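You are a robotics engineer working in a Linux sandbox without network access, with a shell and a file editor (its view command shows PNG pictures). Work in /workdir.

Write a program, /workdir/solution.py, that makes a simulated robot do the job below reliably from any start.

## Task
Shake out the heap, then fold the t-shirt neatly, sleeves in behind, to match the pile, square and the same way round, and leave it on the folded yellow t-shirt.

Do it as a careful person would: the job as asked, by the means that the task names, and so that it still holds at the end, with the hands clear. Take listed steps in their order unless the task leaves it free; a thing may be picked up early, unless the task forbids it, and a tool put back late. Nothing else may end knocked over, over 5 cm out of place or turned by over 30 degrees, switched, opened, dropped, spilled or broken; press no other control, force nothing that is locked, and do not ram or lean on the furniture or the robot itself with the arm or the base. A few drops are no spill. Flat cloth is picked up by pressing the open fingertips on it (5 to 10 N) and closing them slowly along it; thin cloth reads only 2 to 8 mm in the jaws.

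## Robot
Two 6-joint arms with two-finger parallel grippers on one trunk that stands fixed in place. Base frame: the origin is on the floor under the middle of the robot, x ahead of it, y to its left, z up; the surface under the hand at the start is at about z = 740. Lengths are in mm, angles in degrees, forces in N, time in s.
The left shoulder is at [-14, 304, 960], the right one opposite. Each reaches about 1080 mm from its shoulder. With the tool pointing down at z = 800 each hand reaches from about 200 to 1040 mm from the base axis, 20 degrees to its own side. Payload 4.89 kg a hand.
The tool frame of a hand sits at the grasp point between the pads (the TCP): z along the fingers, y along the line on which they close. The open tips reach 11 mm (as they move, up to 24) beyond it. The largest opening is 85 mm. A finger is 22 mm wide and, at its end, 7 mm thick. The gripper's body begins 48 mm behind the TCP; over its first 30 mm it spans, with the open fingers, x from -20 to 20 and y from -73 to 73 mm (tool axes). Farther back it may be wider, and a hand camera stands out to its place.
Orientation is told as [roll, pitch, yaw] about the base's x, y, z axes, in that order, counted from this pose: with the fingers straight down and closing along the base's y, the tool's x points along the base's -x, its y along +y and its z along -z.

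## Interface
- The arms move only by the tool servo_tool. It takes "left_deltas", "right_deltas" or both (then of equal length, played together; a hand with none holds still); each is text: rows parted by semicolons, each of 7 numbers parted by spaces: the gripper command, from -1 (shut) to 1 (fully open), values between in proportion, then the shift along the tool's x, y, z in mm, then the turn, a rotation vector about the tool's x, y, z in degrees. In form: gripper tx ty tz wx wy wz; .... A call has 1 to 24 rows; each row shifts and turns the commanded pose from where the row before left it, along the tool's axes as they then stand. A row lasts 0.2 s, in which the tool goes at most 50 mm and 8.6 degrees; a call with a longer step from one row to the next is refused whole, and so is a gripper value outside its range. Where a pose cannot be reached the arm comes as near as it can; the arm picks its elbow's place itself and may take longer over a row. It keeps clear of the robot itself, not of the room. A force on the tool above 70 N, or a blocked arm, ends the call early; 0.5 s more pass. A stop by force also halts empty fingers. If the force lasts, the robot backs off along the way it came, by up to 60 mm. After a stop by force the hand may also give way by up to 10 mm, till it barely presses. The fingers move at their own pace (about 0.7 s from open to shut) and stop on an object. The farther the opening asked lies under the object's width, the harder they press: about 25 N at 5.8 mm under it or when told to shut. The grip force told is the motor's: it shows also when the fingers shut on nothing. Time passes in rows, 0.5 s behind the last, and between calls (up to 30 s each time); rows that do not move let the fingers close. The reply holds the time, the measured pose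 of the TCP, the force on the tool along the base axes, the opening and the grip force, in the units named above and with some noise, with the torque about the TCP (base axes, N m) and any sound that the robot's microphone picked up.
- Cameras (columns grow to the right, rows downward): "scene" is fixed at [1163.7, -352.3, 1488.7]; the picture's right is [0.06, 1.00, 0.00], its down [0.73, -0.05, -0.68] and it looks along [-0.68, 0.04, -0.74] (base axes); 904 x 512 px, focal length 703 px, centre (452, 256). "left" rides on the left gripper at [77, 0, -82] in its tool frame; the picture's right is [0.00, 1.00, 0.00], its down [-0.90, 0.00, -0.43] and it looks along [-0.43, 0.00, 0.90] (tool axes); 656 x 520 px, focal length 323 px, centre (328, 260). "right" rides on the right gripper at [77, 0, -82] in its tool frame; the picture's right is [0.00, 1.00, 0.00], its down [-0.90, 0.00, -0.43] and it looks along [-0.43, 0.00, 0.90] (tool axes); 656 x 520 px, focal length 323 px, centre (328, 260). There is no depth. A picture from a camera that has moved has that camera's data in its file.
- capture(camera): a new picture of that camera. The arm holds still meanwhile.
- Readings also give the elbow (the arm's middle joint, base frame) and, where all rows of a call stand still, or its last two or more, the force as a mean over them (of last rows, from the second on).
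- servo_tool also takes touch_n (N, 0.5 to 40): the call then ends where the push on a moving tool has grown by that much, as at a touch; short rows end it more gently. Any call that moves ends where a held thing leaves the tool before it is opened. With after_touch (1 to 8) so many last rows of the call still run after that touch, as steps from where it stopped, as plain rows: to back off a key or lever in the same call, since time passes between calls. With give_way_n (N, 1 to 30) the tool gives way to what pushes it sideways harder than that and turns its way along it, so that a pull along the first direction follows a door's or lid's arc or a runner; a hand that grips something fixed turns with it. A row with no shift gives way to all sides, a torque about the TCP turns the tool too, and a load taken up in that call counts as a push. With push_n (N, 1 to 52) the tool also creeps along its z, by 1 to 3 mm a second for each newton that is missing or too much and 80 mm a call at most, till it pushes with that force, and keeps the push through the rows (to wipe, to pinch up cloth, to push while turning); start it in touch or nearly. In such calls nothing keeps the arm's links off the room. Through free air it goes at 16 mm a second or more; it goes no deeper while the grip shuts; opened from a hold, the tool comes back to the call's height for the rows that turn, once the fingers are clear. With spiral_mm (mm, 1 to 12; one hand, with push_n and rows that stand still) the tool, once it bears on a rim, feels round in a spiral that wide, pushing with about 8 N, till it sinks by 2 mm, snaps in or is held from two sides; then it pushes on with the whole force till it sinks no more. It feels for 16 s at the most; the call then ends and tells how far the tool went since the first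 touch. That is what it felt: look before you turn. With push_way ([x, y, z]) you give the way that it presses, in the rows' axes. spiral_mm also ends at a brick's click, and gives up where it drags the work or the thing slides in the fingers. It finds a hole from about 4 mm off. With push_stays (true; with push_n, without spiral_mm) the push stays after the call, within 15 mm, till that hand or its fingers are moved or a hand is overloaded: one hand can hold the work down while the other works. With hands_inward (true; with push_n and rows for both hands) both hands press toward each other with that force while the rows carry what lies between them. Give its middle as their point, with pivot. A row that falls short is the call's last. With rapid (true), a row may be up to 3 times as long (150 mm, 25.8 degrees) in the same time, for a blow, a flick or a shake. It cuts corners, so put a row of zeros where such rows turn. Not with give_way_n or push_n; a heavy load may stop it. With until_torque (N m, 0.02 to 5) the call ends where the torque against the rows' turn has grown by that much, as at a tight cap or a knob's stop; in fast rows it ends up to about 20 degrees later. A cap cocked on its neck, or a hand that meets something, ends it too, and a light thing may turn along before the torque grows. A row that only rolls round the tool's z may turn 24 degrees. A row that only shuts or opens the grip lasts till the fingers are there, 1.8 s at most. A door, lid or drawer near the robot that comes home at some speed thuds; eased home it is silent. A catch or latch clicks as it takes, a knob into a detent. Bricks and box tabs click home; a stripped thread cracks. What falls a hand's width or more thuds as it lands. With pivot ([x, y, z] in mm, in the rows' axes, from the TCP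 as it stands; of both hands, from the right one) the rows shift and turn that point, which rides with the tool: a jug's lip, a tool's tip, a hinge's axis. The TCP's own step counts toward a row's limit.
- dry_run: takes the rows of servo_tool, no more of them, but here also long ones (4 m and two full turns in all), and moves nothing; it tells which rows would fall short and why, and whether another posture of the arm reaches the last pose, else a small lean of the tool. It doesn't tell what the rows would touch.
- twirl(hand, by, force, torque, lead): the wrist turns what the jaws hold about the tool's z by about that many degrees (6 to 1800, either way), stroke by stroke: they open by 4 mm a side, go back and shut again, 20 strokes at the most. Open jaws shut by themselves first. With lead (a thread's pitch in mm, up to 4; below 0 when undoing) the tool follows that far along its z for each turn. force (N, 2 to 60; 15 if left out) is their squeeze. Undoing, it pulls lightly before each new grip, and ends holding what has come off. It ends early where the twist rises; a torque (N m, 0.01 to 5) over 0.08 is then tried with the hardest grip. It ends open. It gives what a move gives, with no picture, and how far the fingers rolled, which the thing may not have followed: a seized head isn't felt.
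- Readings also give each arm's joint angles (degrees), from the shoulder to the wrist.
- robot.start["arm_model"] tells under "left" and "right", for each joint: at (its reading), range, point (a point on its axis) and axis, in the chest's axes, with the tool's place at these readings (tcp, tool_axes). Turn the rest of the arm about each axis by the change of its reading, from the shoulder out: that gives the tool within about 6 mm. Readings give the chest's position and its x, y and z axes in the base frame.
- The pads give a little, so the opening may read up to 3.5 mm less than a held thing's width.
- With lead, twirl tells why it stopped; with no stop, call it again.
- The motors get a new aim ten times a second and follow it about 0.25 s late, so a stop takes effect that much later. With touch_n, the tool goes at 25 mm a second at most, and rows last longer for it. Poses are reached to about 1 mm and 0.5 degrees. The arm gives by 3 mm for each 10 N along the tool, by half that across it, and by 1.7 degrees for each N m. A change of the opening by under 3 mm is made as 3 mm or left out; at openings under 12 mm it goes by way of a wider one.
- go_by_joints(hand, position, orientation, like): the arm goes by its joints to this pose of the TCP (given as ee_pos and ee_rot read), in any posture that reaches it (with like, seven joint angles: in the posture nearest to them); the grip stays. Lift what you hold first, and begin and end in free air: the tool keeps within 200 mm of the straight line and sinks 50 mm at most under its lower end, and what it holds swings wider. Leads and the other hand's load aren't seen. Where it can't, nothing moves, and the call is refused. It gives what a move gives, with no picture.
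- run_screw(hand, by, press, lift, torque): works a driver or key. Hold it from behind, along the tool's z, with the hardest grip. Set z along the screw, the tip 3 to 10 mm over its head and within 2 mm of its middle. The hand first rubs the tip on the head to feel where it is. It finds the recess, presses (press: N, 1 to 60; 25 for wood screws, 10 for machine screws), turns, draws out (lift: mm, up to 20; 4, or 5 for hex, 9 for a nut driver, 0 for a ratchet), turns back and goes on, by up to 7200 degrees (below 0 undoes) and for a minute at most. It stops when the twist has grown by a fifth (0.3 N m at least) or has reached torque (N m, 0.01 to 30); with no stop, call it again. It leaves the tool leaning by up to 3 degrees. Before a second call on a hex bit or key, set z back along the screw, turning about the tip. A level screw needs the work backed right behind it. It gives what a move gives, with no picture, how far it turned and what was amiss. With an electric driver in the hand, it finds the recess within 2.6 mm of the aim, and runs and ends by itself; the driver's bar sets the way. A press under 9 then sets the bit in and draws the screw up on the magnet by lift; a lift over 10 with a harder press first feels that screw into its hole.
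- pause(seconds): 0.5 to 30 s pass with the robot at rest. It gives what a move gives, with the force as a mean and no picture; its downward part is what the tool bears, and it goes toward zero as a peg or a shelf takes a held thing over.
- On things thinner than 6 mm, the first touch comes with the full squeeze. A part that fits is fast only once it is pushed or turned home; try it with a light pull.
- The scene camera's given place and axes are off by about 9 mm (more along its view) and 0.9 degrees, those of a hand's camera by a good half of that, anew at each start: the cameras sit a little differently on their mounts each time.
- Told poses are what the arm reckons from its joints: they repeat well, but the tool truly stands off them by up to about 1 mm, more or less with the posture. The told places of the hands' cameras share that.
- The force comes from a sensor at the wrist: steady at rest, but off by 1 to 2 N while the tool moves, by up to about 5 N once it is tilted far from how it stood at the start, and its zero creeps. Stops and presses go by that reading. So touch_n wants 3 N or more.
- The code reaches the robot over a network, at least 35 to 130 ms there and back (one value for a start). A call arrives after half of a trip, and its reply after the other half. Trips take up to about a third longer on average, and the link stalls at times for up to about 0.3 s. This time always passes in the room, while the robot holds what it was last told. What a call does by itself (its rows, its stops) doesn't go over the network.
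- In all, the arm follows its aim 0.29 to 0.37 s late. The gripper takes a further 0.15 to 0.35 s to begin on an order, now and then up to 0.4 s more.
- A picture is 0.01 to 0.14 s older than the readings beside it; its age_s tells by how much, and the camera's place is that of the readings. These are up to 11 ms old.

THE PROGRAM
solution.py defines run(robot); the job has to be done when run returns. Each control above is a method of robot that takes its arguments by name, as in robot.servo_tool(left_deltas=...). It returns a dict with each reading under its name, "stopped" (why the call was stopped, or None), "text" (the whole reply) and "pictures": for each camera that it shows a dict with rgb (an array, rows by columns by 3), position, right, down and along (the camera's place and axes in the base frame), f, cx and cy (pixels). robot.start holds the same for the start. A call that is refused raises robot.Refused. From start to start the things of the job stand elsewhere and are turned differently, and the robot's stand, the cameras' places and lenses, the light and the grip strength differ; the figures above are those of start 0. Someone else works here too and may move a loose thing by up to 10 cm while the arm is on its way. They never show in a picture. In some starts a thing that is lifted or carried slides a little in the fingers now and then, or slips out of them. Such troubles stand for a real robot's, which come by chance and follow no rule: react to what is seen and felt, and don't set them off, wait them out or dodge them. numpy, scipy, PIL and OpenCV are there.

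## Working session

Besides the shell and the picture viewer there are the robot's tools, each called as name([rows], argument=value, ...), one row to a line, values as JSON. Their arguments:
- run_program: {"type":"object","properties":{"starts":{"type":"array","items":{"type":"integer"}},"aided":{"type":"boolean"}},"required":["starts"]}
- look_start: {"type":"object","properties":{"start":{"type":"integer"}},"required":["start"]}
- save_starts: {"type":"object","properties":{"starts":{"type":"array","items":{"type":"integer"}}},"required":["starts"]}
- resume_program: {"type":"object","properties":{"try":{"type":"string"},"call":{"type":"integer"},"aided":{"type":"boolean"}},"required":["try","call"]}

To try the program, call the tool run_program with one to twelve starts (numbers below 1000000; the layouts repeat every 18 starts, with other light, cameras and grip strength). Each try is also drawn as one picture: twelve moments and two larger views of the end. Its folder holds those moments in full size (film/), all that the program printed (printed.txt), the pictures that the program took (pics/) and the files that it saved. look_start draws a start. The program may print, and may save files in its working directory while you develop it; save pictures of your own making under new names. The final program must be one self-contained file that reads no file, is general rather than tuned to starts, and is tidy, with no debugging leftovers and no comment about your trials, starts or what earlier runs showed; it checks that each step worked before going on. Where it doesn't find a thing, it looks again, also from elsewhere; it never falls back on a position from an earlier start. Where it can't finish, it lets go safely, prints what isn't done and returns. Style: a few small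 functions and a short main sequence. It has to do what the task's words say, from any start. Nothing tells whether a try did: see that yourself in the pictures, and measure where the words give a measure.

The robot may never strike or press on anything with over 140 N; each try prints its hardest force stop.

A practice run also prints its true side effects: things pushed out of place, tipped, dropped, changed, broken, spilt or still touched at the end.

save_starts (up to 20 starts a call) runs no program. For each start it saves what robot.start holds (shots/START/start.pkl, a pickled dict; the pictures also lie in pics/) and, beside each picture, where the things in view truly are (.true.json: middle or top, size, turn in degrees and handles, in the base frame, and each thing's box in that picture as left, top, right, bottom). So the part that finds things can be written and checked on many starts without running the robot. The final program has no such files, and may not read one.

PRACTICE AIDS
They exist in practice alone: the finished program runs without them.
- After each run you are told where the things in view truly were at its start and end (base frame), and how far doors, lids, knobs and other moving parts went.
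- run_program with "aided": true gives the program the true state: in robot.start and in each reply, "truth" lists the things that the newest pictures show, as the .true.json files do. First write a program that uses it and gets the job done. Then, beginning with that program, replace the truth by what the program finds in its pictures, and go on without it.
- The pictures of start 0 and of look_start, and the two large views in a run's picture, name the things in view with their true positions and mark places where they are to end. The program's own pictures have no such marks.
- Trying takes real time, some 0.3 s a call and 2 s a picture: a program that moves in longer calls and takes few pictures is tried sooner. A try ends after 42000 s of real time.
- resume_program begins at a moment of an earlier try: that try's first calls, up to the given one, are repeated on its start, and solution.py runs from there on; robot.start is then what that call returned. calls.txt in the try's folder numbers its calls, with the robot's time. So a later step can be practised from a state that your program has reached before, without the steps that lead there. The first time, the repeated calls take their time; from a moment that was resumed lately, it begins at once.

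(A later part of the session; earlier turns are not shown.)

```bash
cd /workdir && cat src/c_look.py src/d_spread.py
```

```text
# ---------------------------------------------------------------- looking around
FAST = 100.0
PARK = (np.array([-130.0, 200.0, 260.0]), tool(-10, 25), OPEN)
SEARCH = [(220, 300), (220, 450), (380, 200), (250, -100)]


def look_down(a, centre, height, yaw=None):
    """A picture by the right hand from straight above this place, with the left hand out of the way."""
    yaw = yaw or np.copysign(90.0, a.yaw("right"))
    spot, rotation = np.asarray(centre) + 62 * way(yaw), tool(yaw, -11)
    while not a.reaches("right", at(spot, height), rotation):
        spot, height = spot - 3 * unit(spot - a.base("right")[:2]), max(height - 10, 320)
    rise = {h: (a.pos(h) + UP * max(0, 110 - a.pos(h)[2]),) for h in HANDS}
    a.must({**rise, "step": 50}, {"right": (at(spot, height), rotation, OPEN), "left": PARK}, step=FAST)
    return a.look()


def feel(a, xy, start, lowest):
    """The height at which the right hand's fingertips touch something here."""
    rotation = a.pose("right", at(xy, start + 40), a.yaw("right"))[1]
    behind = 6 * np.hypot(*rotation[2, :2]) * UP - tip_reach(SHUT) * rotation[:, 2]
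    a.must({"right": (at(xy, start + 60) + behind, rotation, SHUT), "step": FAST}, {"right": (at(xy, start) + behind,), "step": 30})
    if not a.go({"right": (at(xy, lowest) + behind,)}, step=5, touch_n=4):
        raise Trouble("the fingers felt no surface")
    level = (a.pos("right") - behind)[2]
    a.must({"right": (at(xy, start + 60) + behind, None, OPEN)})
    return level


def table_edge(view, angles, offsets, blur):
    """The line beyond which the view turns light: the length of it that shows, its normal's heading, its distance."""
    shade = np.log(cv2.GaussianBlur(view.rgb.min(-1).astype(np.float32), (0, 0), 1.0) + 10)
    along, found = np.arange(-700, 700, 10.0), []
    for angle in angles:
        grid = offsets[:, None, None] * way(angle) + along[:, None] * way(angle + 90)
        near, far = (view.sample(shade, grid + side * blur * way(angle), 0, np.nan) for side in (-1, 1))
        length = 10 * np.clip(np.nan_to_num(far - near) / 0.3, -1, 1).sum(1)
        found.append((length.max(), angle, offsets[length.argmax()]))
    return max(found)


def set_frame(a, angle, offset):
    corner = a.origin + a.axes @ at(offset * way(angle), 0)
    a.axes = a.axes @ turn_z(angle)
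    a.origin = a.axes @ (corner @ a.axes * (1, 0, 1))


def centre_lens(a, centre):
    """Two pictures from one place, half a turn apart, show how far the camera is off on its mount."""
    views = [look_down(a, centre, 420, yaw) for yaw in (-90, 90)]
    near = np.linalg.norm(MAP_POINTS - centre, axis=-1) < 200
    parts = [blobs(colour_maps(view, 20)[0] & near, 3000) for view in views]
    if all(parts):
        error = (middle_of(parts[1][0]) - middle_of(parts[0][0])) / 2
        if np.linalg.norm(error) < 20:
            a.lens_shift = a.lens_shift - at(error, 0) @ views[1].axes


def find_table(a):
    """Lay the frame along the table's near edge and on its top."""
    for yaw in (0, -45, 45):
        a.must({"right": (at(a.pos("right"), max(a.pos("right")[2], 340)), tool(yaw))})
        length, angle, offset = table_edge(a.look(), np.arange(-80, 80, 1.0), np.arange(300, 800, 4.0), 6)
        if length > 200:
            break
    else:
        raise Trouble("the table's edge is not in view")
    set_frame(a, angle, offset)
    parts = blobs(colour_maps(a.look(), 20)[0], 3000)
    centre_lens(a, min(map(middle_of, parts), key=lambda p: abs(p[1]), default=np.array([220.0, 0.0])))
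    view = a.look()
    cloth, _, board = colour_maps(view)
    bare = MAP_POINTS[(distance_from(cloth | board) > 70) & (MAP_POINTS[..., 0] > 150)]
    set_frame(a, *table_edge(view, np.arange(-3, 3, 0.1), np.arange(-30, 30, 1.0), 1)[1:])
    a.origin = a.origin + UP * feel(a, bare[np.argmin(np.linalg.norm(bare - (300, 0), axis=1))], 30, -30)


def see_pile(a, places, top):
    """The folded cloth on the green board; its collar lies opposite the print."""
    places = [np.array(place, float) for place in places]
    for _ in range(len(places) + 3):
        cloth, printed, board = colour_maps(look_down(a, places[0], 400, -90), top - 10)
        parts = [part for part in blobs(cloth, 8000) if area(board & (distance_from(part) < 20)) > 1500]
        if not parts:
            places = places[1:] + places[:1]
        elif np.linalg.norm(middle_of(parts[0]) - places[0]) > 30:
            places.insert(0, middle_of(parts[0]))
        else:
            printed &= parts[0]
            pile = Stack(parts[0], printed, middle_of(parts[0]) - middle_of(printed) if printed.any() else (1, 0))
            pile.top = top
            return pile
    raise Trouble("the pile is not in view")


def find_pile(a):
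    pile = see_pile(a, SEARCH, 50)
    return see_pile(a, [pile.centre], feel(a, pile.centre, 110, 0))


def see_shirt(a, pile, centre=(300, -25), height=480):
    """The cloth that lies on the table beside the pile."""
    for place, z in ((centre, height), ((200, 100), 480), ((400, -150), 480)):
        cloth, printed, _ = colour_maps(look_down(a, place, z))
        parts = blobs(cloth & beside(pile), 3000)
        if parts:
            return Shirt(parts[0], printed)
    raise Trouble("the t-shirt is not on the table")


def beside(pile):
    """The map without the pile and what it hides."""
    return (distance_from(pile.mask) > 16) & (MAP_POINTS[..., 1] < pile.centre[1] - 70)


# ---------------------------------------------------------------- handling cloth
YAW_RANGE = (-125.0, 115.0)
LOW = 35.0


def grip(a, hand, xy, along):
    """The tool's rotation for a pinch whose ridge runs along this heading, as far as the arm allows."""
    point = at(xy, 20)
    if hand == "right":
        options = [y for y in wrap(along, 180) + np.array([-180, 0, 180]) if YAW_RANGE[0] <= y <= YAW_RANGE[1]]
        return a.pose(hand, point, min(options, key=lambda y: abs(y + 15)))[1]
    toward = a.toward(hand, point)
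    yaw = toward + np.clip(wrap(along - toward, 180), -15, 15 if xy[1] > 60 or not a.wide else 0)
    return tool(yaw, next((t for t in np.arange(a.lean(hand, point), 54, 2) if a.reaches(hand, point, tool(yaw, t))), 54))


def corner_pick(a, hand, shirt, tip, bite):
    """Where and how to pinch this corner of the cloth, on the table's top."""
    inward = shirt.inward(tip)
    spot = tip + bite * inward
    inner = MAP_POINTS[shirt.mask & (MAP_POINTS[..., 0] >= 18) & (shirt.depth < -8)]
    if spot[0] < 18 and len(inner):
        spot = inner[np.argmin(np.linalg.norm(inner - spot, axis=1))]
    return spot, grip(a, hand, spot, heading(inward))


def tips_at(xy, z, rotation, opening=SHUT):
    """The pose with the fingertips' middle over this place and their lowest corner at this height."""
    return at(xy, z + 11 * abs(rotation[2, 0]) + opening / 2 * abs(rotation[2, 1])) - tip_reach(opening) * rotation[:, 2], rotation


def carry_at(a, hand, xy, z, yaw=None):
    return tips_at(xy, z, a.pose(hand, at(xy, z + 20), yaw)[1])


def pinch(a, picks, opening=45.0, level=0.0):
    """Press the open fingertips on the cloth and shut them; picks maps a hand to its place and rotation."""
    def pose(hand, z):
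        return tips_at(picks[hand][0], z, picks[hand][1], opening)
    a.must({**{h: (*pose(h, level + 70), opening) for h in picks}, "step": FAST},
           {**{h: pose(h, level + 13) for h in picks}, "step": 30})
    for hand in picks:
        a.go({hand: pose(hand, level - 18)}, step=5, touch_n=5)
    a.go({h: (a.pos(h) - UP,) for h in picks}, {h: (None, None, SHUT) for h in picks})
    if min(map(a.width, picks)) < 1.0:
        release(a, *picks)
        raise Missed("the fingers closed on nothing")


def check_hold(a, *hands):
    if min(map(a.width, hands)) < 0.6:
        raise Trouble("the cloth slipped out of a hand")


def release(a, *hands, opening=50.0):
    a.go({h: (None, None, opening) for h in hands})
    a.go({h: (a.pos(h) - 25 * a.rot(h)[:, 2] + UP * 50,) for h in hands})


def let_go(a):
    held = [h for h in HANDS if a.opening[h] < 15]
    if held:
        a.go({h: (at(a.pos(h), min(a.pos(h)[2], 100)),) for h in held})
        release(a, *held)


def until_gripped(step, *arguments):
    """Do a step that looks and then pinches, with a deeper bite each time that the pinch comes up empty."""
    for deeper in (0, 7, 14):
        try:
            return step(*arguments, deeper)
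        except Missed:
            continue
    raise Trouble("the fingers got no hold of the cloth")


# ---------------------------------------------------------------- spreading the shirt
def shake_out(a, pick, level=0.0):
    """Hang the shirt from one point, shake it, and trail it over the table to where the left hand reaches."""
    foot, head = np.array([380.0, -245.0]), np.array([125.0, 150.0])
    pinch(a, {"right": pick}, level=level)
    here, yaw = a.pos("right"), a.yaw("right")
    top = a.pose("right", at(foot, 640), yaw)[1]
    a.must({"right": (here + UP * 40,), "step": 25},
           {"right": a.pose("right", at(0.6 * here[:2] + 0.4 * foot, 400), yaw), "step": 70}, {"right": (at(foot, 570), top), "step": 70},
           *[{"right": (at(foot, z),), "step": 140} for z in (520, 640, 520, 640)], {"right": (at(foot, 525),), "step": 50})
    check_hold(a, "right")
    a.must({"right": a.pose("right", at(head - 25 * unit(head - foot), LOW + 5), yaw), "step": 70},
           {"right": (at(head, LOW),), "step": 25})
    release(a, "right")
    return head


def drag(a, pick, goal):
    pinch(a, {"right": pick})
    a.must({"right": (at(pick[0] + 8 * unit(goal - pick[0]), LOW),), "step": 12},
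           {"right": a.pose("right", at(goal, LOW), a.yaw("right")), "step": 35})
    release(a, "right")


def left_can_take(a, picks):
    spot, rotation = picks["left"]
    return (spot[1] > -195 and a.reaches("left", at(spot, 20), rotation)
            and a.can(*[{h: tips_at(xy, z, r) for h, (xy, r) in picks.items()} for z in (70, -8)]))


def take_two(a, pile, shirt, tips, bite):
    """Pinch two corners; the right hand first draws the nearer one to where the left hand reaches."""
    for _ in range(3):
        tips = sorted(tips, key=lambda p: p @ way(-35))
        picks = {h: corner_pick(a, h, shirt, tip, bite) for h, tip in zip(HANDS, tips)}
        if left_can_take(a, picks):
            pinch(a, picks)
            return Hold(a)
        spot = picks["left"][0]
        y = np.clip(spot[1] - 0.3 * max(spot[0] - 100, 0), -120, 150)
        goal = np.array([np.interp(y, (-120, 150), (50, 135)), y])
        span, middle = np.linalg.norm(tips[1] - tips[0]), shirt.middle
        drag(a, corner_pick(a, "right", shirt, tips[0], bite), goal)
        shirt = see_shirt(a, pile)
        first = goal + tips[0] - spot
        second = first + unit(tips[1] - first) * min(span, np.linalg.norm(tips[1] - first))
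        tips = [shirt.corner_near(new, unit(old - middle)) for new, old in zip((first, second), tips)]
    raise Trouble("the left hand does not reach the t-shirt")


class Hold:
    """Both hands hold the cloth; a stop is given by the left hand's place and the line to the right one."""

    def __init__(self, a):
        gap = a.pos("right") - a.pos("left")
        self.a, self.line, self.span = a, heading(gap), np.linalg.norm(gap)
        self.twist = a.yaw("right") - self.line

    def stop(self, xy, z, line, span=None, **more):
        far = at(xy + way(line) * (span or self.span), z)
        return {"left": self.a.pose("left", at(xy, z)),
                "right": self.a.pose("right", far, np.clip(line + self.twist, *YAW_RANGE)), **more}

    def stretch_and_shake(self, xy, z, line, most):
        a, self.span = self.a, min(self.span, most - 50)
        a.must({**{h: (a.pos(h) + UP * 40,) for h in HANDS}, "step": 25},
               self.stop((a.pos("left")[:2] + xy) / 2, z / 2 + 60, (self.line + line) / 2, step=60), self.stop(xy, z, line, step=60))
        a.go(self.stop(xy, z, line, most), step=8, touch_n=3.0)
        check_hold(a, *HANDS)
        self.line, self.span = line, np.linalg.norm(a.pos("right") - a.pos("left")) - 8
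        a.must(*[self.stop(xy, z + dz, line, self.span - 10, step=140) for dz in (80, -20, 80)], self.stop(xy, z, line, step=40))

    def lay(self, start, end, z, flick):
        """Swing the hanging cloth back and lower it along a slope, so that it trails flat behind the hands."""
        a, line, end = self.a, self.line, np.array(end, float)
        starts = [np.add(start, (shift, shift / 2)) for shift in (0, 12, 24, 36)]
        start = next((xy for xy in starts if a.can(self.stop(xy, z, line))), starts[-1])
        last = end - 20 * unit(end - start)
        back = [self.stop(start, z, line, step=140, rows=2)] if flick else [self.stop(start, z, line, step=30), {"rows": 4}]
        a.must(*back, *[self.stop(start + (last - start) * k, z + (LOW + 6 - z) * k, line, rows=2, step=140) for k in (1 / 3, 2 / 3, 1)],
               self.stop(end, LOW, line))
        release(a, *HANDS)
        return end


def lay_by_corners(a, pile, shirt, tips, bite):
    """Stretch the shirt between two corners and lay it down; gives the left hand's last place."""
    hold = take_two(a, pile, shirt, tips, bite)
    hold.stretch_and_shake(np.array([25.0, 40.0]), 430, -28, 545)
    return hold.lay((-10, -80), (110, 175), 355, False)


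def lay_by_hem(a, pile, shirt, bite):
    """Hang the shirt from its hem and lay it on its front."""
    hold = take_two(a, pile, shirt, shirt.hem_corners(), bite)
    top_faces_left = way(hold.line + 90) @ shirt.up > 0
    rest, start, end = (((56, -100), (47, -190), (98, 180)) if top_faces_left == shirt.front_up
                        else ((92, 125), (96, 190), (47, -185)))
    hold.stretch_and_shake(np.array(rest, float), 455, -8, 318)
    flick = FLICK or shirt.front_up
    return hold.lay(start, end, 450 if flick else 425, flick)


FLICK = True


def spread(a, pile, rounds=16):
    """Shake the shirt from ever better corners until its hem shows and it can be laid flat on its front."""
    anchor, shakes, bite = None, 0, 13.0
    for _ in range(rounds):
        a.wide, shirt = True, see_shirt(a, pile)
        if anchor is not None and shirt.lies_flat() and not shirt.front_up:
            return shirt
        tail = shirt.farthest(pile.centre if anchor is None else anchor)
        head = tail if anchor is None else shirt.corner_near(anchor, unit(anchor - tail))
        try:
            if shirt.shows_hem():
                anchor, shakes = lay_by_hem(a, pile, shirt, bite + 6), 0
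            elif shirt.shows_neck():
                anchor, shakes = lay_by_corners(a, pile, shirt, shirt.sleeve_tips(), bite), 0
            elif shakes and np.linalg.norm(tail - head) > 470 - 15 * shakes:
                anchor, shakes = lay_by_corners(a, pile, shirt, [head, tail], bite), 0
            else:
                anchor, shakes = shake_out(a, corner_pick(a, "right", shirt, tail, bite)), shakes + 1
            bite = 13.0
        except Missed:
            bite += 6.0
        except Trouble:
            let_go(a)
            anchor, shakes = None, 0
    raise Trouble("the t-shirt did not come to lie flat")
```

```bash
cd /workdir && cat src/e_fold.py; cat dev/hook.py dev/v1.py dev/b.sh
```

```text
# ---------------------------------------------------------------- folding
SIDE_ROLL, END_ROLL = 7.0, 15.0  # what the rounding of a fold takes, at a side and at the end
HEM_TAPER = 16.0                 # the hem half is folded narrower, so that it stays shut and hidden


def see_again(a, pile, flat):
    """A close look at the shirt, with the flat cut kept on its neckline."""
    now = see_shirt(a, pile, flat.place(CUT_MIDDLE), 430)
    flat.follow(flat.neckline, now, (0.0, 0.0))
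    return now


def fold_over(a, edge, goal, bite, tilt):
    """Turn a flap over, so that this point of its edge comes to lie at the goal, and stroke its edge flat."""
    ahead, opening = unit(goal - edge), bite + 10
    spot = edge + ahead * (bite - opening / 2)
    if spot[0] < 14:
        spot, bite = spot + ahead * (14 - spot[0]), bite + 14 - spot[0]
    pinch(a, {"right": (spot, grip(a, "right", spot, heading(ahead) + 90))}, opening)
    yaw, end = a.yaw("right"), goal - ahead * (bite + 8)
    reach, outward, legs = np.linalg.norm(end - spot) / 2, end - a.base("right")[:2], []
    if ahead @ outward > 0:
        tilt = min(tilt, max(0, np.linalg.norm(outward) - 380) / 4)
    for share, rise in ((0.12, 0.5), (0.35, 1.0), (0.65, 1.0), (0.9, 0.4), (1.0, 0.0)):
        tips, rotation = a.pose("right", at(spot + (end - spot) * share, 19 + 0.55 * reach * rise), yaw)
        rotation = swing(-tilt * share, heading(ahead)) @ rotation
        legs.append({"right": (tips - tip_reach(SHUT) * rotation[:, 2], rotation)})
    a.must(*legs, step=25 if reach < 80 else 35)
    a.go({"right": (None, None, 22.0)})
    a.go({"right": (a.pos("right") + at(ahead * 30, 0),), "step": 15}, {"right": (a.pos("right") + at(ahead * 55, 60),)})


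def fold_flap(a, pile, flat, side, part, deeper):
    """Fold in one side's hem corner, its sleeve, or whatever else still sticks out there."""
    own = flat.own(see_again(a, pile, flat).edge)
    out = side * own[:, 0]
    low = own[out > 0.4 * out.max(), 1].min()
    band = {"sleeve": own[:, 1] > 215, "hem": (own[:, 1] > low + 16) & (own[:, 1] < low + 45), "rest": out > 0}[part]
    v = np.median(own[band & (out > out[band].max() - (25 if part == "sleeve" else 5)), 1])
    reach = out[abs(own[:, 1] - v) < 4].max()
    line = pile.size[0] / 2 - SIDE_ROLL - np.interp(v, (30, 280), (HEM_TAPER, 0))
    if reach - line > 22:
        edge, goal = flat.place([(side * reach, v), (side * (2 * line - reach), v + (10 if part == "sleeve" else 0))])
        fold_over(a, edge, goal, 28 + deeper, 15 if part == "sleeve" else 35)


def slide_nearer(a, pile, flat, near, deeper):
    """Draw the strip sideways by its near edge; tells whether the left hand now reaches all along it."""
    before = see_again(a, pile, flat)
    own = flat.own(before.edge)
    spots = [flat.place((extent(own, 0, (v - 5, v + 5))[int(near > 0)] - near * (12 + deeper), v)) for v in (85, 340)]
    spots = dict(zip(HANDS, sorted(spots, key=lambda p: -p[1])))
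    if max(spot[0] for spot in spots.values()) < 110:
        return True
    goals = {h: (spot[0] - flat.place((0, flat.own(spot)[1]))[0] + 160, spot[1]) for h, spot in spots.items()}
    if not a.reaches("left", *a.pose("left", at(spots["left"], 18))):
        spots, goals = {"right": spots["left"]}, {"right": (140, spots["left"][1])}
    pinch(a, {h: (spot, grip(a, h, spot, heading(flat.up))) for h, spot in spots.items()}, 40)
    a.must({h: carry_at(a, h, goal, 6, a.yaw(h)) for h, goal in goals.items()}, step=15)
    release(a, *spots, opening=40)
    now = see_shirt(a, pile, flat.place(CUT_MIDDLE) - (60, 0), 430)
    flat.follow(own[::3], now, (*(now.middle - before.middle), 0.0))
    return len(spots) == 2


def fold_in_half(a, pile, flat, deeper):
    """Both hands take the corners of the strip's left end, draw the strip after them and lay that end on the other."""
    own = flat.own(see_again(a, pile, flat).edge)
    end = np.sign(flat.up[1])
    spots = [own[np.argmax(own @ (side, end))] - (side * (17 if end > 0 else 10), end * (12 + deeper)) for side in (-1, 1)]
    crease = own[:, 1].max() - (pile.size[1] + 10) - (END_ROLL if end < 0 else 0)
    goals = [(u, 2 * crease - v + end * 8) for u, v in spots]
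    spots, goals = map(np.array, zip(*sorted(zip(flat.place(spots), flat.place(goals)), key=lambda pair: pair[0][0])))
    ahead, draw = end * flat.up, max(70, -65 - goals[0][1])
    tops, goals = spots + (draw - 58) * ahead, goals + draw * ahead
    pinch(a, {"left": (spots[0], grip(a, "left", spots[0], heading(ahead) - 90)), "right": (spots[1], tool(heading(ahead) - 90, -10))}, 40)
    rotation = a.rot("right")

    def stop(places, z):
        return {"left": carry_at(a, "left", places[0], z), "right": tips_at(places[1], z, rotation)}
    a.must(stop(spots, 20), stop(spots + (tops - spots) * 0.35, 100), stop(tops, 130), step=25)
    check_hold(a, *HANDS)
    a.must(*[stop(tops + (goals - tops) * share, 24 + (140 if end > 0 else 110) * rise)
             for share, rise in ((0.25, 1.0), (0.5, 1.0), (0.8, 0.45), (0.96, 0.08), (1.0, 0.0))], step=30)
    release(a, *HANDS, opening=30)
    return goals.mean(0) + 85 * ahead


def fold(a, pile, shirt):
    """Sides and sleeves onto the back, then in half; gives the flat cut and the place of the folded shirt."""
    a.wide, flat = False, see_shirt(a, pile, shirt.place(CUT_MIDDLE), 430)
    near = -np.sign(way(flat.pose[2])[0])
    for side in (near, -near):
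        for part in ("hem", "sleeve", "rest"):
            until_gripped(fold_flap, a, pile, flat, side, part)
    if not any(until_gripped(slide_nearer, a, pile, flat, near) for _ in range(3)):
        raise Trouble("the left hand does not reach the t-shirt")
    return flat, until_gripped(fold_in_half, a, pile, flat)


# ---------------------------------------------------------------- onto the pile
# The left hand does not reach the pile's far end, so the collar is swung there. Per row: how far the hands are
# from their farthest place, their height over the pile, and the lean of the left one.
SWING = [(-75, 245, 73), (-150, 250, 70), (-78, 282, 73), (0, 240, 76), (0, 192, 73), (-3, 66, 64), (-35, 43, 56)]


class Crease:
    """Both hands at the two ends of the folded shirt's crease."""

    def __init__(self, a, packet, bite):
        sides = extent(packet.edge, 0, np.array([20, 40]) - packet.size[1] / 2) + (16, -16)
        spots = [(u, extent(packet.edge, 1, (u - 5, u + 5))[0] + bite) for u in sides]
        left, right = sorted(packet.place(spots), key=lambda p: p[0])
        self.a, self.middle, self.line, self.span = a, (left + right) / 2, heading(right - left), np.linalg.norm(right - left) + 7
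        self.picks = {"left": (left, grip(a, "left", left, self.line)), "right": (right, tool(self.line))}

    def ends(self, middle, line):
        return [middle + side * self.span / 2 * way(line) for side in (-1, 1)]

    def stop(self, middle, z, line, lean, **more):
        a, (left, right) = self.a, self.ends(middle, line)
        rotation = tool(line, max(lean, a.lean("left", at(left, z + 10), line)), a.toward("left", left))
        return {"left": tips_at(left, z, rotation), "right": carry_at(a, "right", right, z, line), **more}

    def resting(self, middle, z, line, ahead, **more):
        """A stop with the fingers leaning toward the collar, and along the crease as nearly as they took it."""
        for hand, spot, taken in zip(HANDS, self.ends(middle, line), (25, 0)):
            poses = [tips_at(spot, z, swing(38, ahead) @ tool(line, taken + change)) for change in sorted(range(-50, 51, 5), key=abs)]
            more[hand] = next((pose for pose in poses if self.a.reaches(hand, *pose)), poses[0])
        return more


def see_packet(a, pile, flat, place):
    shirt = see_shirt(a, pile, place, 330)
    packet = Stack(shirt.mask, shirt.printed, flat.up)
    if (abs(packet.size - pile.size) > SIZE_SLACK).any() or packet.sticks_out() > SIZE_SLACK or shirt.front_up != (flat.up[1] > 0):
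        raise Trouble("the fold does not match the pile")
    return packet


SIZE_SLACK = 45


def put_on_pile(a, pile, flat, place, deeper):
    """Hang the folded shirt from its crease, swing its collar over the pile and draw it back until it lies square."""
    packet = see_packet(a, pile, flat, place)
    hold, ahead = Crease(a, packet, 14 + deeper / 2), heading(pile.ahead)
    line, last = ahead + np.copysign(90, flat.up[1]), 23 - packet.size[1] / 2

    def over(along, z, lean):
        return hold.stop(pile.place((0, along)), pile.top + z, line, lean)
    far = next((s for s in range(40, -60, -4) if all(a.reaches("left", *over(s + 6, *row[1:])["left"]) for row in SWING[3:6])), None)
    if far is None:
        raise Trouble("the left hand does not reach the pile")
    pinch(a, hold.picks, 45, 8)
    a.must(*[hold.stop(hold.middle + shift * packet.ahead, z, hold.line, lean, step=step)
             for shift, z, lean, step in ((0, 25, 0, 12), (30, 110, 40, 25), (65, 245, 55, 30))],
           hold.stop((hold.middle + pile.centre) / 2 - (40, 0), pile.top + 235, (hold.line + line) / 2, 68),
           over(far, 235, 76), {"rows": 2}, step=35)
    check_hold(a, *HANDS)
    a.must(*[over(far + along, z, lean) for along, z, lean in SWING], step=149)
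    a.must(*[hold.resting(pile.place((0, last)), pile.top + z, line, ahead, step=20) for z in (24, 18)])
    a.go({h: (None, None, 34.0) for h in HANDS})
    a.go(*[{h: (a.pos(h) + at(-back * pile.ahead, rise),) for h in HANDS} for back, rise in ((38, 6), (55, 70))], step=25)


def lies_neatly(a, pile):
    """Is the pile no wider or longer than before, with the print where it belongs?"""
    now = see_pile(a, [pile.centre], pile.top + 12)
    return bool((now.size - pile.size < 18).all() and now.sticks_out() < 13 and area(now.printed) > 0.6 * area(pile.printed)
                and (abs(now.own(middle_of(now.printed)) - pile.own(middle_of(pile.printed))) < (20, 30)).all())


def fetch_from_pile(a, pile):
    """Take the shirt off the pile, if it lies there."""
    spot = pile.place((0, 50))
    level = feel(a, spot, pile.top + 50, pile.top - 20)
    if level > pile.top + 3:
        shake_out(a, (spot, grip(a, "right", spot, heading(pile.ahead))), level)


# ---------------------------------------------------------------- the job
ATTEMPTS = 3


def attempt(a, pile):
    flat, place = fold(a, pile, spread(a, pile))
    pile = see_pile(a, [pile.centre, *SEARCH], pile.top)
    until_gripped(put_on_pile, a, pile, flat, place)
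    if not lies_neatly(a, pile):
        raise Trouble("the t-shirt does not lie square on the pile")


def run(robot):
    a = Arms(robot)
    find_table(a)
    pile = find_pile(a)
    for number in range(ATTEMPTS):
        try:
            if number:
                fetch_from_pile(a, pile)
            attempt(a, pile)
            return
        except Trouble as trouble:
            let_go(a)
            print("Not done:", trouble)


# ---- development only
import pickle, time, sys, traceback
LOG = open('log.txt', 'w', buffering=1)
def log(*x): print(*x, file=LOG)
np.set_printoptions(precision=1, suppress=True, linewidth=200)
T0 = time.time(); S = dict(n=0, rec=None, file=None, a=None, truth=None)
class Late(BaseException): pass
def callers():
    f, out = sys._getframe(2), []
    while f: out.append(f.f_code.co_name); f = f.f_back
    return out
def say(a, tag):
    log('%-14s #%d t=%.1f wall=%.0f' % (tag, a.robot.n, a.state['clock'], time.time() - T0), *['| %s %s F%s w%.1f' % (h[0], np.round(a.pos(h)), np.array(a.state[h + '_contact_force']) @ a.axes, a.width(h)) for h in HANDS])
def truth(a):
    for t in S['truth'] or []:
        if 'printed' in t['name']:
            log('      TRUE hem', np.round(a.local(t['own_corners'][:2])).tolist(), 'slv', np.round(a.local(t['own_corners'][2:])).tolist(), 'neck', np.round(a.local(t['neck'])).tolist(), 'open', t['lies_open'], 'top', round(t['top_z'] - a.origin[2]))
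            p = [p for p in S['truth'] if p['name'] == 'yellow pile']
            if p and np.linalg.norm(np.subtract(p[0]['top'], t['centre'])[:2]) < 160:
                th = wrap(p[0]['yaw'] + 135, 180) - 45; own = lambda q: np.round((np.array(q) - p[0]['top']) @ turn_z(th)).astype(int).tolist()
                log('      ONPILE hem', own(t['own_corners'][:2]), 'slv', own(t['own_corners'][2:]), 'neck', own(t['neck']), 'corners', own(t['corners']), 'thick', t['top_z'] - p[0]['top'][2])
def dump(): pickle.dump(S['rec'], open(S['file'], 'wb'))
def mark(marks=(), lines=()): S['rec']['marks'] += list(marks); S['rec']['lines'] += list(lines); dump()
def peek(a, tag):
    r = a.robot.capture(camera='scene'); say(a, tag); truth(a); cv2.imwrite('s%03d_%s.jpg' % (a.state['clock'], tag), r['pictures']['scene']['rgb'][..., ::-1])
class Spy:
    def __init__(s, robot): s.r = robot; s.start = robot.start; s.Refused = robot.Refused; s.n = 0; s.t = robot.start['clock']
    def __getattr__(s, name):
        def call(**kw):
            s.n += 1; r = getattr(s.r, name)(**kw)
            if name == 'capture': S['truth'] = r.get('truth'); return r
            if name == 'dry_run':
                if 'fall short' in r['text']: log('   #%d DRY' % s.n, r['text'][:300])
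                return r
            extra = [l for l in r.get('text', '').split('\n') if not l.startswith(('clock', 'left_', 'right_', 'left joints', 'right joints', 'chest', 'picture')) and l.strip()]
            rows = max([len(v.split(';')) for k, v in kw.items() if k.endswith('deltas')] + [0])
            if (r.get('stopped') or extra or r['clock'] - s.t > rows * 0.2 + 2.5) and 'changed by as much' not in str(r.get('stopped')):
                log('   #%d' % s.n, name, callers()[1:4], 'rows', rows, 'took %.1f' % (r['clock'] - s.t), 'STOP' if r.get('stopped') else '', ' / '.join(extra)[:300] or r.get('stopped') or '')
            s.t = r.get('clock', s.t); return r
        return call
def wrapf(owner, name, before=None, after=None):
    get, put = (owner.__getitem__, owner.__setitem__) if isinstance(owner, dict) else (lambda n: getattr(owner, n), lambda n, f: setattr(owner, n, f))
    inner = get(name)
    def hooked(*x, **k):
        if before: before(*x, **k)
        r = inner(*x, **k)
        if after: after(r, *x, **k)
        return r
    put(name, hooked)
def _look(view, a):
    name = next(n for n in callers() if n not in ('hooked', 'look_down', 'see_shirt', 'see_again', '<listcomp>', 'see_pile'))
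    S['n'] += 1; S['file'] = 'k%03d_%02d_%s.pkl' % (a.state['clock'], S['n'], name.replace('_', '-'))
    S['rec'] = {'marks': [], 'lines': [], 'view': (view.rgb, view.origin, view.axes, view.f, view.centre), 'frame': (a.origin, a.axes), 'truth': S['truth'], 'pos': {h: a.pos(h) for h in HANDS}, 'rot': {h: a.rot(h) for h in HANDS}, 'clock': a.state['clock'], 'call': a.robot.n, 'lens': a.lens_shift}
    dump(); say(a, 'look ' + name); truth(a)
def _shirt(s, a, *x):
    if 'spread' in callers() or 'fold' == callers()[1]:
        log('SHIRT A%.0f hem%.1f side%.1f top%.2f' % (s.area / 1000, s.shows('hem'), s.shows('side'), s.shows('top')), 'UP' * s.front_up, 'HEM' * bool(s.shows_hem()), 'NECK' * bool(s.shows_neck()), 'FLAT' * bool(s.lies_flat()))
        if s.area > 70000: mark(lines=[s.place(np.r_[CUT_POLYGON, CUT_POLYGON[:1]])])
        if 'spread' in callers() and a.state['clock'] > S['deadline'] and not s.lies_flat() and not s.shows_hem(): raise Late
def _stack(_, s, *x):
    log('STACK', callers()[1:4], s.centre, round(heading(s.ahead), 1), s.size, 'out %.0f' % s.sticks_out(), 'print', area(s.printed), s.own(middle_of(s.printed)) if s.printed.any() else '')
    mark(lines=[s.place(np.array([(1, 1), (1, -1), (-1, -1), (-1, 1), (1, 1)]) * s.size / 2)])
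def _trouble(self, *x): Exception.__init__(self, *x); log('TROUBLE', type(self).__name__, *x, [n for n in callers() if n != 'hooked'][:4]); say(S['a'], 'trouble')
def _must(_, a, *stops, **k):
    if callers()[1] == 'put_on_pile':
        if k.get('step') in (35, 149): peek(a, {35: 'above', 149: 'landed'}[k['step']])
        else: say(a, 'put')
def _neat(ok, a, pile):
    log('NEAT', ok); peek(a, 'done')
    for d in ((70, -70), (-70, 70)): look_down(a, pile.centre + d, 380, -90)
G = globals(); Trouble.__init__ = _trouble
wrapf(Arms, '__init__', after=lambda _, a, r: S.update(a=a)); wrapf(Arms, 'look', after=_look); wrapf(Arms, 'must', after=_must); wrapf(Stack, '__init__', after=_stack)
wrapf(G, 'see_shirt', after=_shirt); wrapf(G, 'lies_neatly', after=_neat)
wrapf(G, 'pinch', lambda a, picks, *x, **k: mark([p[0] for p in picks.values()]), lambda _, a, *x, **k: say(a, 'pinched'))
wrapf(G, 'fold_over', lambda a, edge, goal, *x: mark([edge, goal]))
wrapf(G, 'see_again', after=lambda now, a, pile, flat: (log('pose', flat.pose, 'widths', [extent(flat.own(now.edge), 0, (v - 5, v + 5)).round().tolist() for v in (30, 110, 190, 300, 380)]), mark(lines=[flat.place([(s * 90, -20), (s * 90, 450)]) for s in (-1, 1)])))
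wrapf(G, 'feel', after=lambda z, a, *x: log('felt', x, z))
wrapf(G, 'find_table', after=lambda _, a: log('FRAME', heading(a.axes[:, 0]), a.origin @ a.axes, 'lens', a.lens_shift))
wrapf(Hold, 'stretch_and_shake', after=lambda _, h, *x: say(h.a, 'taut %.0f' % h.span)); wrapf(Hold, 'lay', lambda h, *x: log('lay', x))
KEYS = {(1164, -352): 0, (1032, -130): 1, (741, 300): 2, (1006, -540): 3, (1053, -514): 4, (789, 331): 5, (1158, -554): 6, (931, 207): 7, (836, -784): 8, (725, -909): 9, (1143, -616): 10, (1272, -522): 11, (1213, -544): 12, (1180, -9): 13, (1224, -219): 14, (962, 271): 15, (1060, -595): 16, (1493, -104): 17}
def lane(robot):
    p = robot.start['pictures']['scene']['position']
    return min(KEYS.items(), key=lambda k: abs(k[0][0] - p[0]) + abs(k[0][1] - p[1]))[1]
def setup(robot): pass
_run = run
def run(robot):
    S['deadline'] = robot.start['clock'] + 260
    try:
        setup(robot); _run(Spy(robot))
    except BaseException as e:
        log(traceback.format_exc()); print('EXC', repr(e)[:150])
def setup(robot):
    global ATTEMPTS, FLICK
    L = lane(robot); ATTEMPTS = 1; FLICK = L % 3 != 0; log('lane', L, 'flick', FLICK)
#!/bin/bash
cd /workdir; cat src/*.py "${@}" > solution.py; python3 -c "import ast;ast.parse(open('solution.py').read())"; date
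```

```bash
cd /workdir && cat dev/fake.py dev/coll.py dev/kin.py; cat dev/x2.py; ls /tmp/c*.py; ls runs; nproc; free -g
```

```text
"""Kinematic stand-in for the robot: checks rows and reach, replays a fixed picture."""
import sys; exec(open('/workdir/dev/coll.py').read())
HALF=[(0,0),(155,0),(159,256),(195,245),(205,340),(132,386),(52,425),(30,415),(0,411)]; POLY=np.array(HALF+[(-u,v) for u,v in HALF[-2:0:-1]],float)
def put(P,c,ang,up=False):
    R=Rot.from_euler('z',ang-90,degrees=True).as_matrix()[:2,:2]; return (np.array(P)-(0,0))@R.T+c,((np.mean(P,0)@R.T+c) if up else None)
HEAP=([(110,-50),(290,-60),(300,110),(200,130),(100,100)],None); KITE=([(115,180),(160,0),(390,-235),(330,0)],None); TRI=[(155,0),(159,256),(195,245),(243,325),(132,386),(52,425),(0,411),(-52,425),(-132,386),(-243,325),(-195,245),(-159,256)]
DIAG=([(100,200),(200,-140),(300,-150),(560,-50)],None); TEE=[(155,0),(159,256),(240,300),(-240,300),(-159,256),(-155,0)]
STRIP=[(-72,0),(72,0),(86,200),(92,404),(52,425),(0,411),(-52,425),(-92,404),(-86,200)]; PACK=[(-86,198),(86,198),(92,404),(52,425),(0,411),(-52,425),(-92,404)]
def picture(s):
    import inspect; names=[f.function for f in inspect.stack()]; Q=s.n%2; end=-1 if Q else 1
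    c,ang=((250+30*(s.n//2%2),175),-98) if Q else ((190+30*(s.n//2%2),-225),82)
    if 'see_packet' in names: return put(PACK,(160,85+203),-90,not Q)
    if 'slide_nearer' in names and 'see_again' in names: return put(STRIP,c,ang)
    if 'slide_nearer' in names or 'fold_in_half' in names: return put(STRIP,(160,c[1]),-90 if Q else 90)
    if 'fold_flap' in names: s.f=getattr(s,'f',0)+1; return put(STRIP if s.f%3==0 else POLY,c,ang)
    if 'spread' not in names: return put(POLY,c,ang) if 'fold' in names else HEAP
    s.k+=1; return ([HEAP,KITE,put(TRI,(500,-160+290),200-0) and put(np.array(TRI)*(-1,1),(490,90),200) and (lambda P:(np.array(P[0])+(95,200)-P[0][9],None))(put(TRI,(0,0),200)),put(TEE,(200,-165),60,bool(Q))]+[put(POLY,c,ang)]*9)[s.k-1]
PILES=[(220,390,8),(250,410,-24),(170,365,20),(250,400,20)]
class Fake:
    class Refused(Exception): pass
    def __init__(s, start=0):
        s.start=pickle.load(open(f'/workdir/shots/{start}/start.pkl','rb')); s.st=dict(s.start)
        s.q={h:np.array(s.start[h+'_joint angles'])[J] for h in K}; s.k=0; s.n=start
    def pose(s,h): return np.array(s.st[h+'_ee_pos']),rpy(s.st[h+'_ee_rot'])
    def play(s,kw,loud):
        rows={h:[np.array(r.split(),float) for r in kw[h+'_deltas'].split(';')] for h in K if h+'_deltas' in kw}
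        P={h:s.pose(h) for h in K}; q=dict(s.q); n=len(next(iter(rows.values()))); assert n<=24 and all(len(r)==n for r in rows.values()); m=3 if kw.get('rapid') else 1; bad=None
        T=lambda p:np.round((p-OR)@AX)
        for i in range(n):
            for h in rows:
                r=rows[h][i]; p,R=P[h]
                if loud: assert np.linalg.norm(r[1:4])<=50*m and np.linalg.norm(r[4:])<=8.6*m and abs(r[0])<=1,r
                p=p+R@r[1:4]; R=R@Rot.from_rotvec(r[4:],degrees=True).as_matrix(); P[h]=p,R; q[h],e=K[h].ik(p,R,q[h])
                if e>3 or q[h][2]<8 or q[h][2]>152: bad=bad or 'REACH %s %s %s err %.0f'%(h,T(p),np.round(q[h]),e)
            c=clearance(q['left'],q['right'])
            if c<(25 if loud else 0): bad=bad or 'CLEAR %.0f L%s R%s'%(c,T(P['left'][0]),T(P['right'][0]))
        if bad and loud: print('  !!',bad)
        return rows,P,q,n,bad
    def servo_tool(s,**kw):
        if kw.get('touch_n')==3.5:
            rr=kw['right_deltas'].split(';'); d=np.linalg.norm(s.pose('left')[0]-s.pose('right')[0]); most=d+sum(np.linalg.norm(np.array(r.split(),float)[1:4]) for r in rr); k=max(1,len(rr)-6)
            for h in K: kw[h+'_deltas']=';'.join(kw[h+'_deltas'].split(';')[:k])
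        stop=None
        if kw.get('touch_n',0)>3:
            h=[k for k in kw if k.endswith('deltas')][0]; p,R=s.pose(h[:-7]); t=(p+23*R[:,2]-OR)@AX; lev=51 if t[1]>290 else 0; kw[h]=';'.join(kw[h].split(';')[:max(1,int(round((t[2]-lev)/5)))]); stop='changed by as much'
        rows,P,s.q,n,bad=s.play(kw,True)
        for h in rows:
            p,R=P[h]; s.st[h+'_ee_pos']=list(p); s.st[h+'_ee_rot']=list(to_rpy(R)); s.st[h+'_grip_width']=max(3,(rows[h][-1][0]+1)*42.5); s.st[h+'_joint angles']=list(np.insert(s.q[h],2,0))
        s.st['clock']+=n*.2+.6
        return dict(s.st,stopped=stop,pictures={},text='')
    def dry_run(s,**kw):
        bad=s.play(kw,False)[-1]; return dict(text='rows fall short: '+bad if bad else 'every row is in reach',stopped=None)
    def pause(s,seconds): return dict(s.st,stopped=None,pictures={})
    def capture(s,camera):
        pic=dict(s.start['pictures'][camera])
        if camera!='scene':
            p,R=s.pose(camera); pic.update(position=p+R@[77,0,-82],right=R@[0,1,0],down=R@[-.903,0,-.43],along=R@[-.43,0,.903])
            c,r=np.meshgrid(np.arange(656.),np.arange(520.)); d=pic['along']+(c[...,None]-328)/323*pic['right']+(r[...,None]-260)/323*pic['down']
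            P=to_uv(pic['position']+d*((745-pic['position'][2])/np.minimum(d[...,2:],-1e-3))); x,y=P[...,1]-587,P[...,0]
            im=np.full((520,656,3),200,np.uint8); im[x<-4]=110; px,py,th=PILES[s.n//4]; P2=to_uv(pic['position']+d*((782-pic['position'][2])/np.minimum(d[...,2:],-1e-3))); z=((P2[...,1]-587-px)+1j*(P2[...,0]-py))*np.exp(-1j*np.radians(th))
            im[(abs(z.real)<135)&(abs(z.imag)<115)]=(70,82,77); im[(abs(z.real)<109)&(abs(z.imag)<90)]=(200,160,70); im[abs(z+45)<18]=(60,120,120)
            sh=picture(s); m=np.zeros((1400,1400),np.uint8); cv2.fillPoly(m,[np.int32(np.array(sh[0])+500)],1)
            if sh[1] is not None: cv2.circle(m,tuple(int(v) for v in np.array(sh[1])+500),15,2,-1)
            mm=cv2.remap(m,np.float32(x+500),np.float32(y+500),cv2.INTER_NEAREST); im[mm==1]=(200,160,70); im[mm==2]=(60,120,120); pic['rgb']=im
        B=lambda x,y:list(uv(y,x+587,741))
        s.st['truth']=[dict(name='printed',own_corners=[B(90,20),B(300,-20),B(100,-30),B(310,30)],neck=B(200,90),lies_open=.5,top_z=760),dict(name='folded',centre=B(*PILES[s.n//4][:2]),yaw=PILES[s.n//4][2]-135)]
        return dict(truth=s.st['truth'],text='',stopped=None,pictures={camera:pic})
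if __name__=='__main__':
    import os; os.makedirs('/tmp/fk',exist_ok=True); os.chdir('/tmp/fk'); g={}; exec(open('/workdir/solution.py').read(),g)
    for st in sys.argv[1:]: print('==',st); g['run'](Fake(int(st)))
exec(open('/workdir/dev/kin.py').read())
AX=Rot.from_euler('z',-45,degrees=True).as_matrix(); OR=AX@np.array([587,0,741.])
def segd(a,b,c,d):
    s=np.linspace(0,1,12)[:,None]; P=a+(b-a)*s; v=d-c; t=np.clip((P-c)@v/max(v@v,1e-9),0,1)[:,None]; return np.linalg.norm(P-c-t*v,axis=1).min()
def caps(h,q):
    p,R,P,A=K[h].fk(q); e=P[2]-A[1]*(A[1]@(P[2]-P[3]))
    cam=p+R@[77,0,-92]
    return [(P[0],P[1]),(P[1],P[2]),(P[2],e),(e,P[3]),(P[3],P[4]),(P[4],P[5]),(P[5],p-R[:,2]*110),(p-R[:,2]*110,p),(p-R[:,2]*70+R[:,1]*45,p-R[:,2]*70-R[:,1]*45),(cam,cam)]
NAMES='shoulder upper elbow fore w1 w2 w3 fingers knuckles cam'.split()
def dists(ql,qr):
    L,Rr=caps('left',ql),caps('right',qr); return np.array([[segd(*a,*b) for b in Rr] for a in L[2:]])
CV=np.load('/workdir/dev/coll.npy')
def clearance(ql,qr):
    c=caps('left',ql); LP=np.array([c[3][0]*.3+c[3][1]*.7,c[4][0],c[5][0],c[6][0],c[6][1],c[8][0],c[8][1],c[7][1],c[9][0]])
    p,R,P,A=K['right'].fk(qr); u=(P[2]-P[1])/np.linalg.norm(P[2]-P[1]); loc=(LP-P[1])@np.array([u,A[1],np.cross(u,A[1])]).T; v=CV; rl=v[:9]
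    d=[(np.linalg.norm(loc-v[9+4*k:12+4*k],axis=1)-v[12+4*k]-rl).min() for k in range(3)]
    t=np.clip(loc[:,0],0,425); d.append((np.sqrt((loc[:,0]-t)**2+(loc[:,1]-v[21])**2+loc[:,2]**2)-v[22]-rl).min())
    r=np.array([70,65,65,50,50,50,45,15,30,30.]); R=caps('right',qr)
    d.append(min(segd(*c[i],*R[j])-r[i]-r[j] for i in range(4,10) for j in range(3,10)))
    return min(d)
import pickle, numpy as np
from scipy.spatial.transform import Rotation as Rot
exec(open('/workdir/dev/lib0.py').read())
ST=pickle.load(open('/workdir/shots/0/start.pkl','rb'))
J=[0,1,3,4,5,6]
def rotm(a,t):
    K=np.array([[0,-a[2],a[1]],[a[2],0,-a[0]],[-a[1],a[0],0]]); return np.eye(3)+np.sin(t)*K+(1-np.cos(t))*K@K
class Kin:
    def __init__(s,h):
        m=ST['arm_model'][h]; c=np.array([0,0,960.])
        s.q0=np.array(m['at'])[J]; s.rng=np.array(m['range'])[J]; s.pt=np.array(m['point'])[J]+c; s.ax=np.array(m['axis'])[J]
        s.tcp=np.array(m['tcp'])+c; s.R=np.array(m['tool_axes']).T
    def fk(s,q):
        R=np.eye(3); t=np.zeros(3); P=[];A=[]
        for i in range(6):
            P.append(R@s.pt[i]+t); A.append(R@s.ax[i]); r=rotm(s.ax[i],np.radians(q[i]-s.q0[i]))
            t=R@(s.pt[i]-r@s.pt[i])+t; R=R@r
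        return R@s.tcp+t,R@s.R,np.array(P),np.array(A)
    def ik(s,p,R,q=None,n=60):
        q=(s.q0 if q is None else q).copy()
        for _ in range(n):
            p1,R1,P,A=s.fk(q); e=np.r_[p-p1,200*Rot.from_matrix(R@R1.T).as_rotvec()]
            if np.linalg.norm(e)<.3: break
            Jm=np.vstack([np.cross(A,p1-P).T,200*A.T]); dq=Jm.T@np.linalg.solve(Jm@Jm.T+100*np.eye(6),e)
            dq*=min(1,.3/np.abs(dq).max()); q=np.clip(q+np.degrees(dq),s.rng[:,0],s.rng[:,1])
        return q,np.linalg.norm(e)
K={h:Kin(h) for h in('left','right')}
def ray(p,c,r): 
    d=np.asarray(p['along'])+(c-p['cx'])/p['f']*np.asarray(p['right'])+(r-p['cy'])/p['f']*np.asarray(p['down']); return np.asarray(p['position']),d
def hit(p,c,r,z): o,d=ray(p,c,r); return o+d*(z-o[2])/d[2]
if False:
    p=ST['pictures']['scene']
    for c,r in[(330,187),(400,135)]: print('wall',to_uv(hit(p,c,r,0)))
    for c,r in[(0,275),(225,148),(265,152),(795,512)]: print('table',to_uv(hit(p,c,r,740)))
    for z in (745,800,900,1100,1300,1400,1450):
      for tilt in (0,30,45,60,75,90,110):
        out=[]
        for u in (-250,-150,0,150,300):
            best=0;q=None
            for v in range(400,1000,10):
                P=uv(u,v,z); yaw=np.degrees(np.arctan2(P[1]-420,P[0]-60))
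                q,e=K['left'].ik(P,down(yaw,tilt),q)
                if e<1 and q[2]>12: best=v
                elif best: break
            out.append(best)
        print(z,tilt,out)


def packet_frame(packet, collar):
    axes = np.array([(collar[1], -collar[0]), collar])
    own = (packet.edge - packet.middle) @ axes.T
    sides = extent(own, 0, (-70, 50))
    ends = np.array([extent(own, 1, sides.mean() + np.array([-50, 50]))[0], own[:, 1].max()])
    return axes, own, sides, ends


def fling_on_pile(a, packet, collar, pile, cross, dry=False, shrink=0):
    centre, ahead, top = pile
    axes, own, sides, ends = packet_frame(packet, collar)
    spots = [np.array([u, extent(own, 1, (u - 5, u + 5))[0] + X['bite']]) for u in (sides[0] + X['inset'], sides[1] - X['inset'] - shrink)]
    places = sorted([packet.middle + s @ axes for s in spots], key=lambda p: p[0])
    line, span, length = heading(places[1] - places[0]), np.linalg.norm(places[1] - places[0]), np.ptp(ends)
    last = heading(ahead) + (90 if cross else -90)
    rot_left = grip(a, "left", places[0], line)
    twist = {"left": yaw_of(rot_left) - line, "right": X['twist']}

    def stop(middle, z, line, lean=None, wider=X['wider'], **more):
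        left, right = (middle + s * (span + wider) / 2 * way(line) for s in (-1, 1))
        rotation = tool(line + twist["left"], max(lean or 0, a.lean("left", at(left, z + 10), line)), a.toward("left", left))
        return {"left": (at(left, z + 4) - tip_reach(SHUT) * rotation[:, 2], rotation),
                "right": tips_at(a, "right", right, z, line + twist["right"]), **more}

    def over(s, z, lean, **more):
        return stop(centre + s * ahead, top + z, last, lean, **more)
    high, final, here = length + X['clear'], 14 - length / 2, np.mean(places, axis=0)
    far = next(s for s in range(130, -100, -5) if a.reaches("left", *over(s + 12, high, 76)["left"]))
    lifts = [stop(here, 25, line, wider=0, step=12), stop(here + collar * 30, 110, line, 45, step=25), stop(here + collar * 60, length + 20, line, 60, step=30)]
    move = [stop((here + centre) / 2 - (40, 0), top + high, (line + last) / 2, 70), over(far, high, 76)]
    swing = [over(far - X['D'], high, 70, rows=2), over(far, high, 76, rows=2),
             over(far - X['back'], high - X['drop'], 66, rows=1), over(far - 2 * X['back'], 40, 56, rows=1)]
    end = [over(final, 22, 45, step=20), over(final, 14, 45)]
    if dry:
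        legs = [lifts[0], lifts[2], *move, swing[0], swing[1], swing[2], swing[3], end[1]]
        rows = a.rows([{h: s[h] for h in HANDS} for s in legs], 900.0)
        text = a.robot.r.dry_run(**{h + "_deltas": as_text(r[:24]) for h, r in rows.items()})["text"]
        log('DRY', centre, round(heading(ahead)), 'P' if cross else 'Q', X['twist'], 'span', round(span), 'far', far, len(rows['left']), text[:330].replace('\n', ' '))
        return
    log('packet', np.ptp(sides), np.ptp(ends), places)
    keep(a, packet.view, 'packet', places, z=12)
    log('far', far, 'final', final, 'need', length / 2 - far)
    pinch(a, {"left": (places[0], rot_left), "right": (places[1], tool(line + twist["right"]))}, X['opening'], 8)
    a.must(*lifts)
    a.look("scene"); say(a, 'hanging', True)
    a.must(*move, {"rows": 3}, step=35)
    a.look("scene"); say(a, 'above', True)
    log('fling', a.go(*swing, step=149)); say(a, 'landed')
    a.look("scene"); say(a, 'landed', True)
    t = true_state(a); log('neck s', (a.local(t['neck'])[:2] - centre) @ ahead, 'hands s', (a.pos("right")[:2] - centre) @ ahead)
    a.go(*end); say(a, 'put')
    release(a, *HANDS, opening=40)
    view = see_pile(a, centre); keep(a, view, 'done', z=top + 10); say(a, 'done', True)


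X = dict(twist=0, clear=5, D=150, back=45, drop=110, inset=18, bite=14, wider=8, opening=45)


def run(robot):
    a = Arms(Spy(robot)); fixed_frame(a); a.wide = False
    view = a.look("right"); cloth, printed = cloth_map(view)
    packet = Shirt(blobs(cloth & (MAP_POINTS[..., 1] < 220), 3000)[0], printed); packet.view = view
    box = cv2.minAreaRect(packet.edge.astype(np.float32)); collar = way(-90 + wrap(box[2], 90)); log('box', box)
    for cross in (True, False):
        for c in ((170, 365), (250, 415)):
            for th in (-25, 22):
                fling_on_pile(a, packet, collar, (np.array(c, float), way(th), 51.0), cross, True, 20)
    pile = np.array([240.0, 404.0]), way(-24), 51.0
    fling_on_pile(a, packet, collar, pile, True)
/tmp/c1.py
/tmp/c2.py
/tmp/c3.py
/tmp/c4.py
002_start17
003_start17
004_start0
004_start1
004_start2
004_start4
005_start0
006_start4
007_start0
007_start1
007_start11
007_start13
007_start2
007_start3
007_start4
007_start5
008_start0
009_start0
009_start1
009_start10
009_start11
009_start2
009_start3
009_start4
009_start5
009_start6
009_start7
009_start8
009_start9
010_start0
010_start1
010_start10
010_start11
010_start2
010_start3
010_start4
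010_start5
010_start6
010_start7
010_start8
010_start9
011_start0
011_start1
012_start0
012_start1
012_start2
012_start3
012_start4
012_start5
012_start6
012_start7
013_start7
014_start0
014_start1
014_start2
014_start3
014_start4
014_start5
014_start6
014_start7
015_start6
016_start6
2
               total        used        free      shared  buff/cache   available
Mem:               3           0           3           0           0           3
Swap:              0           0           0
```

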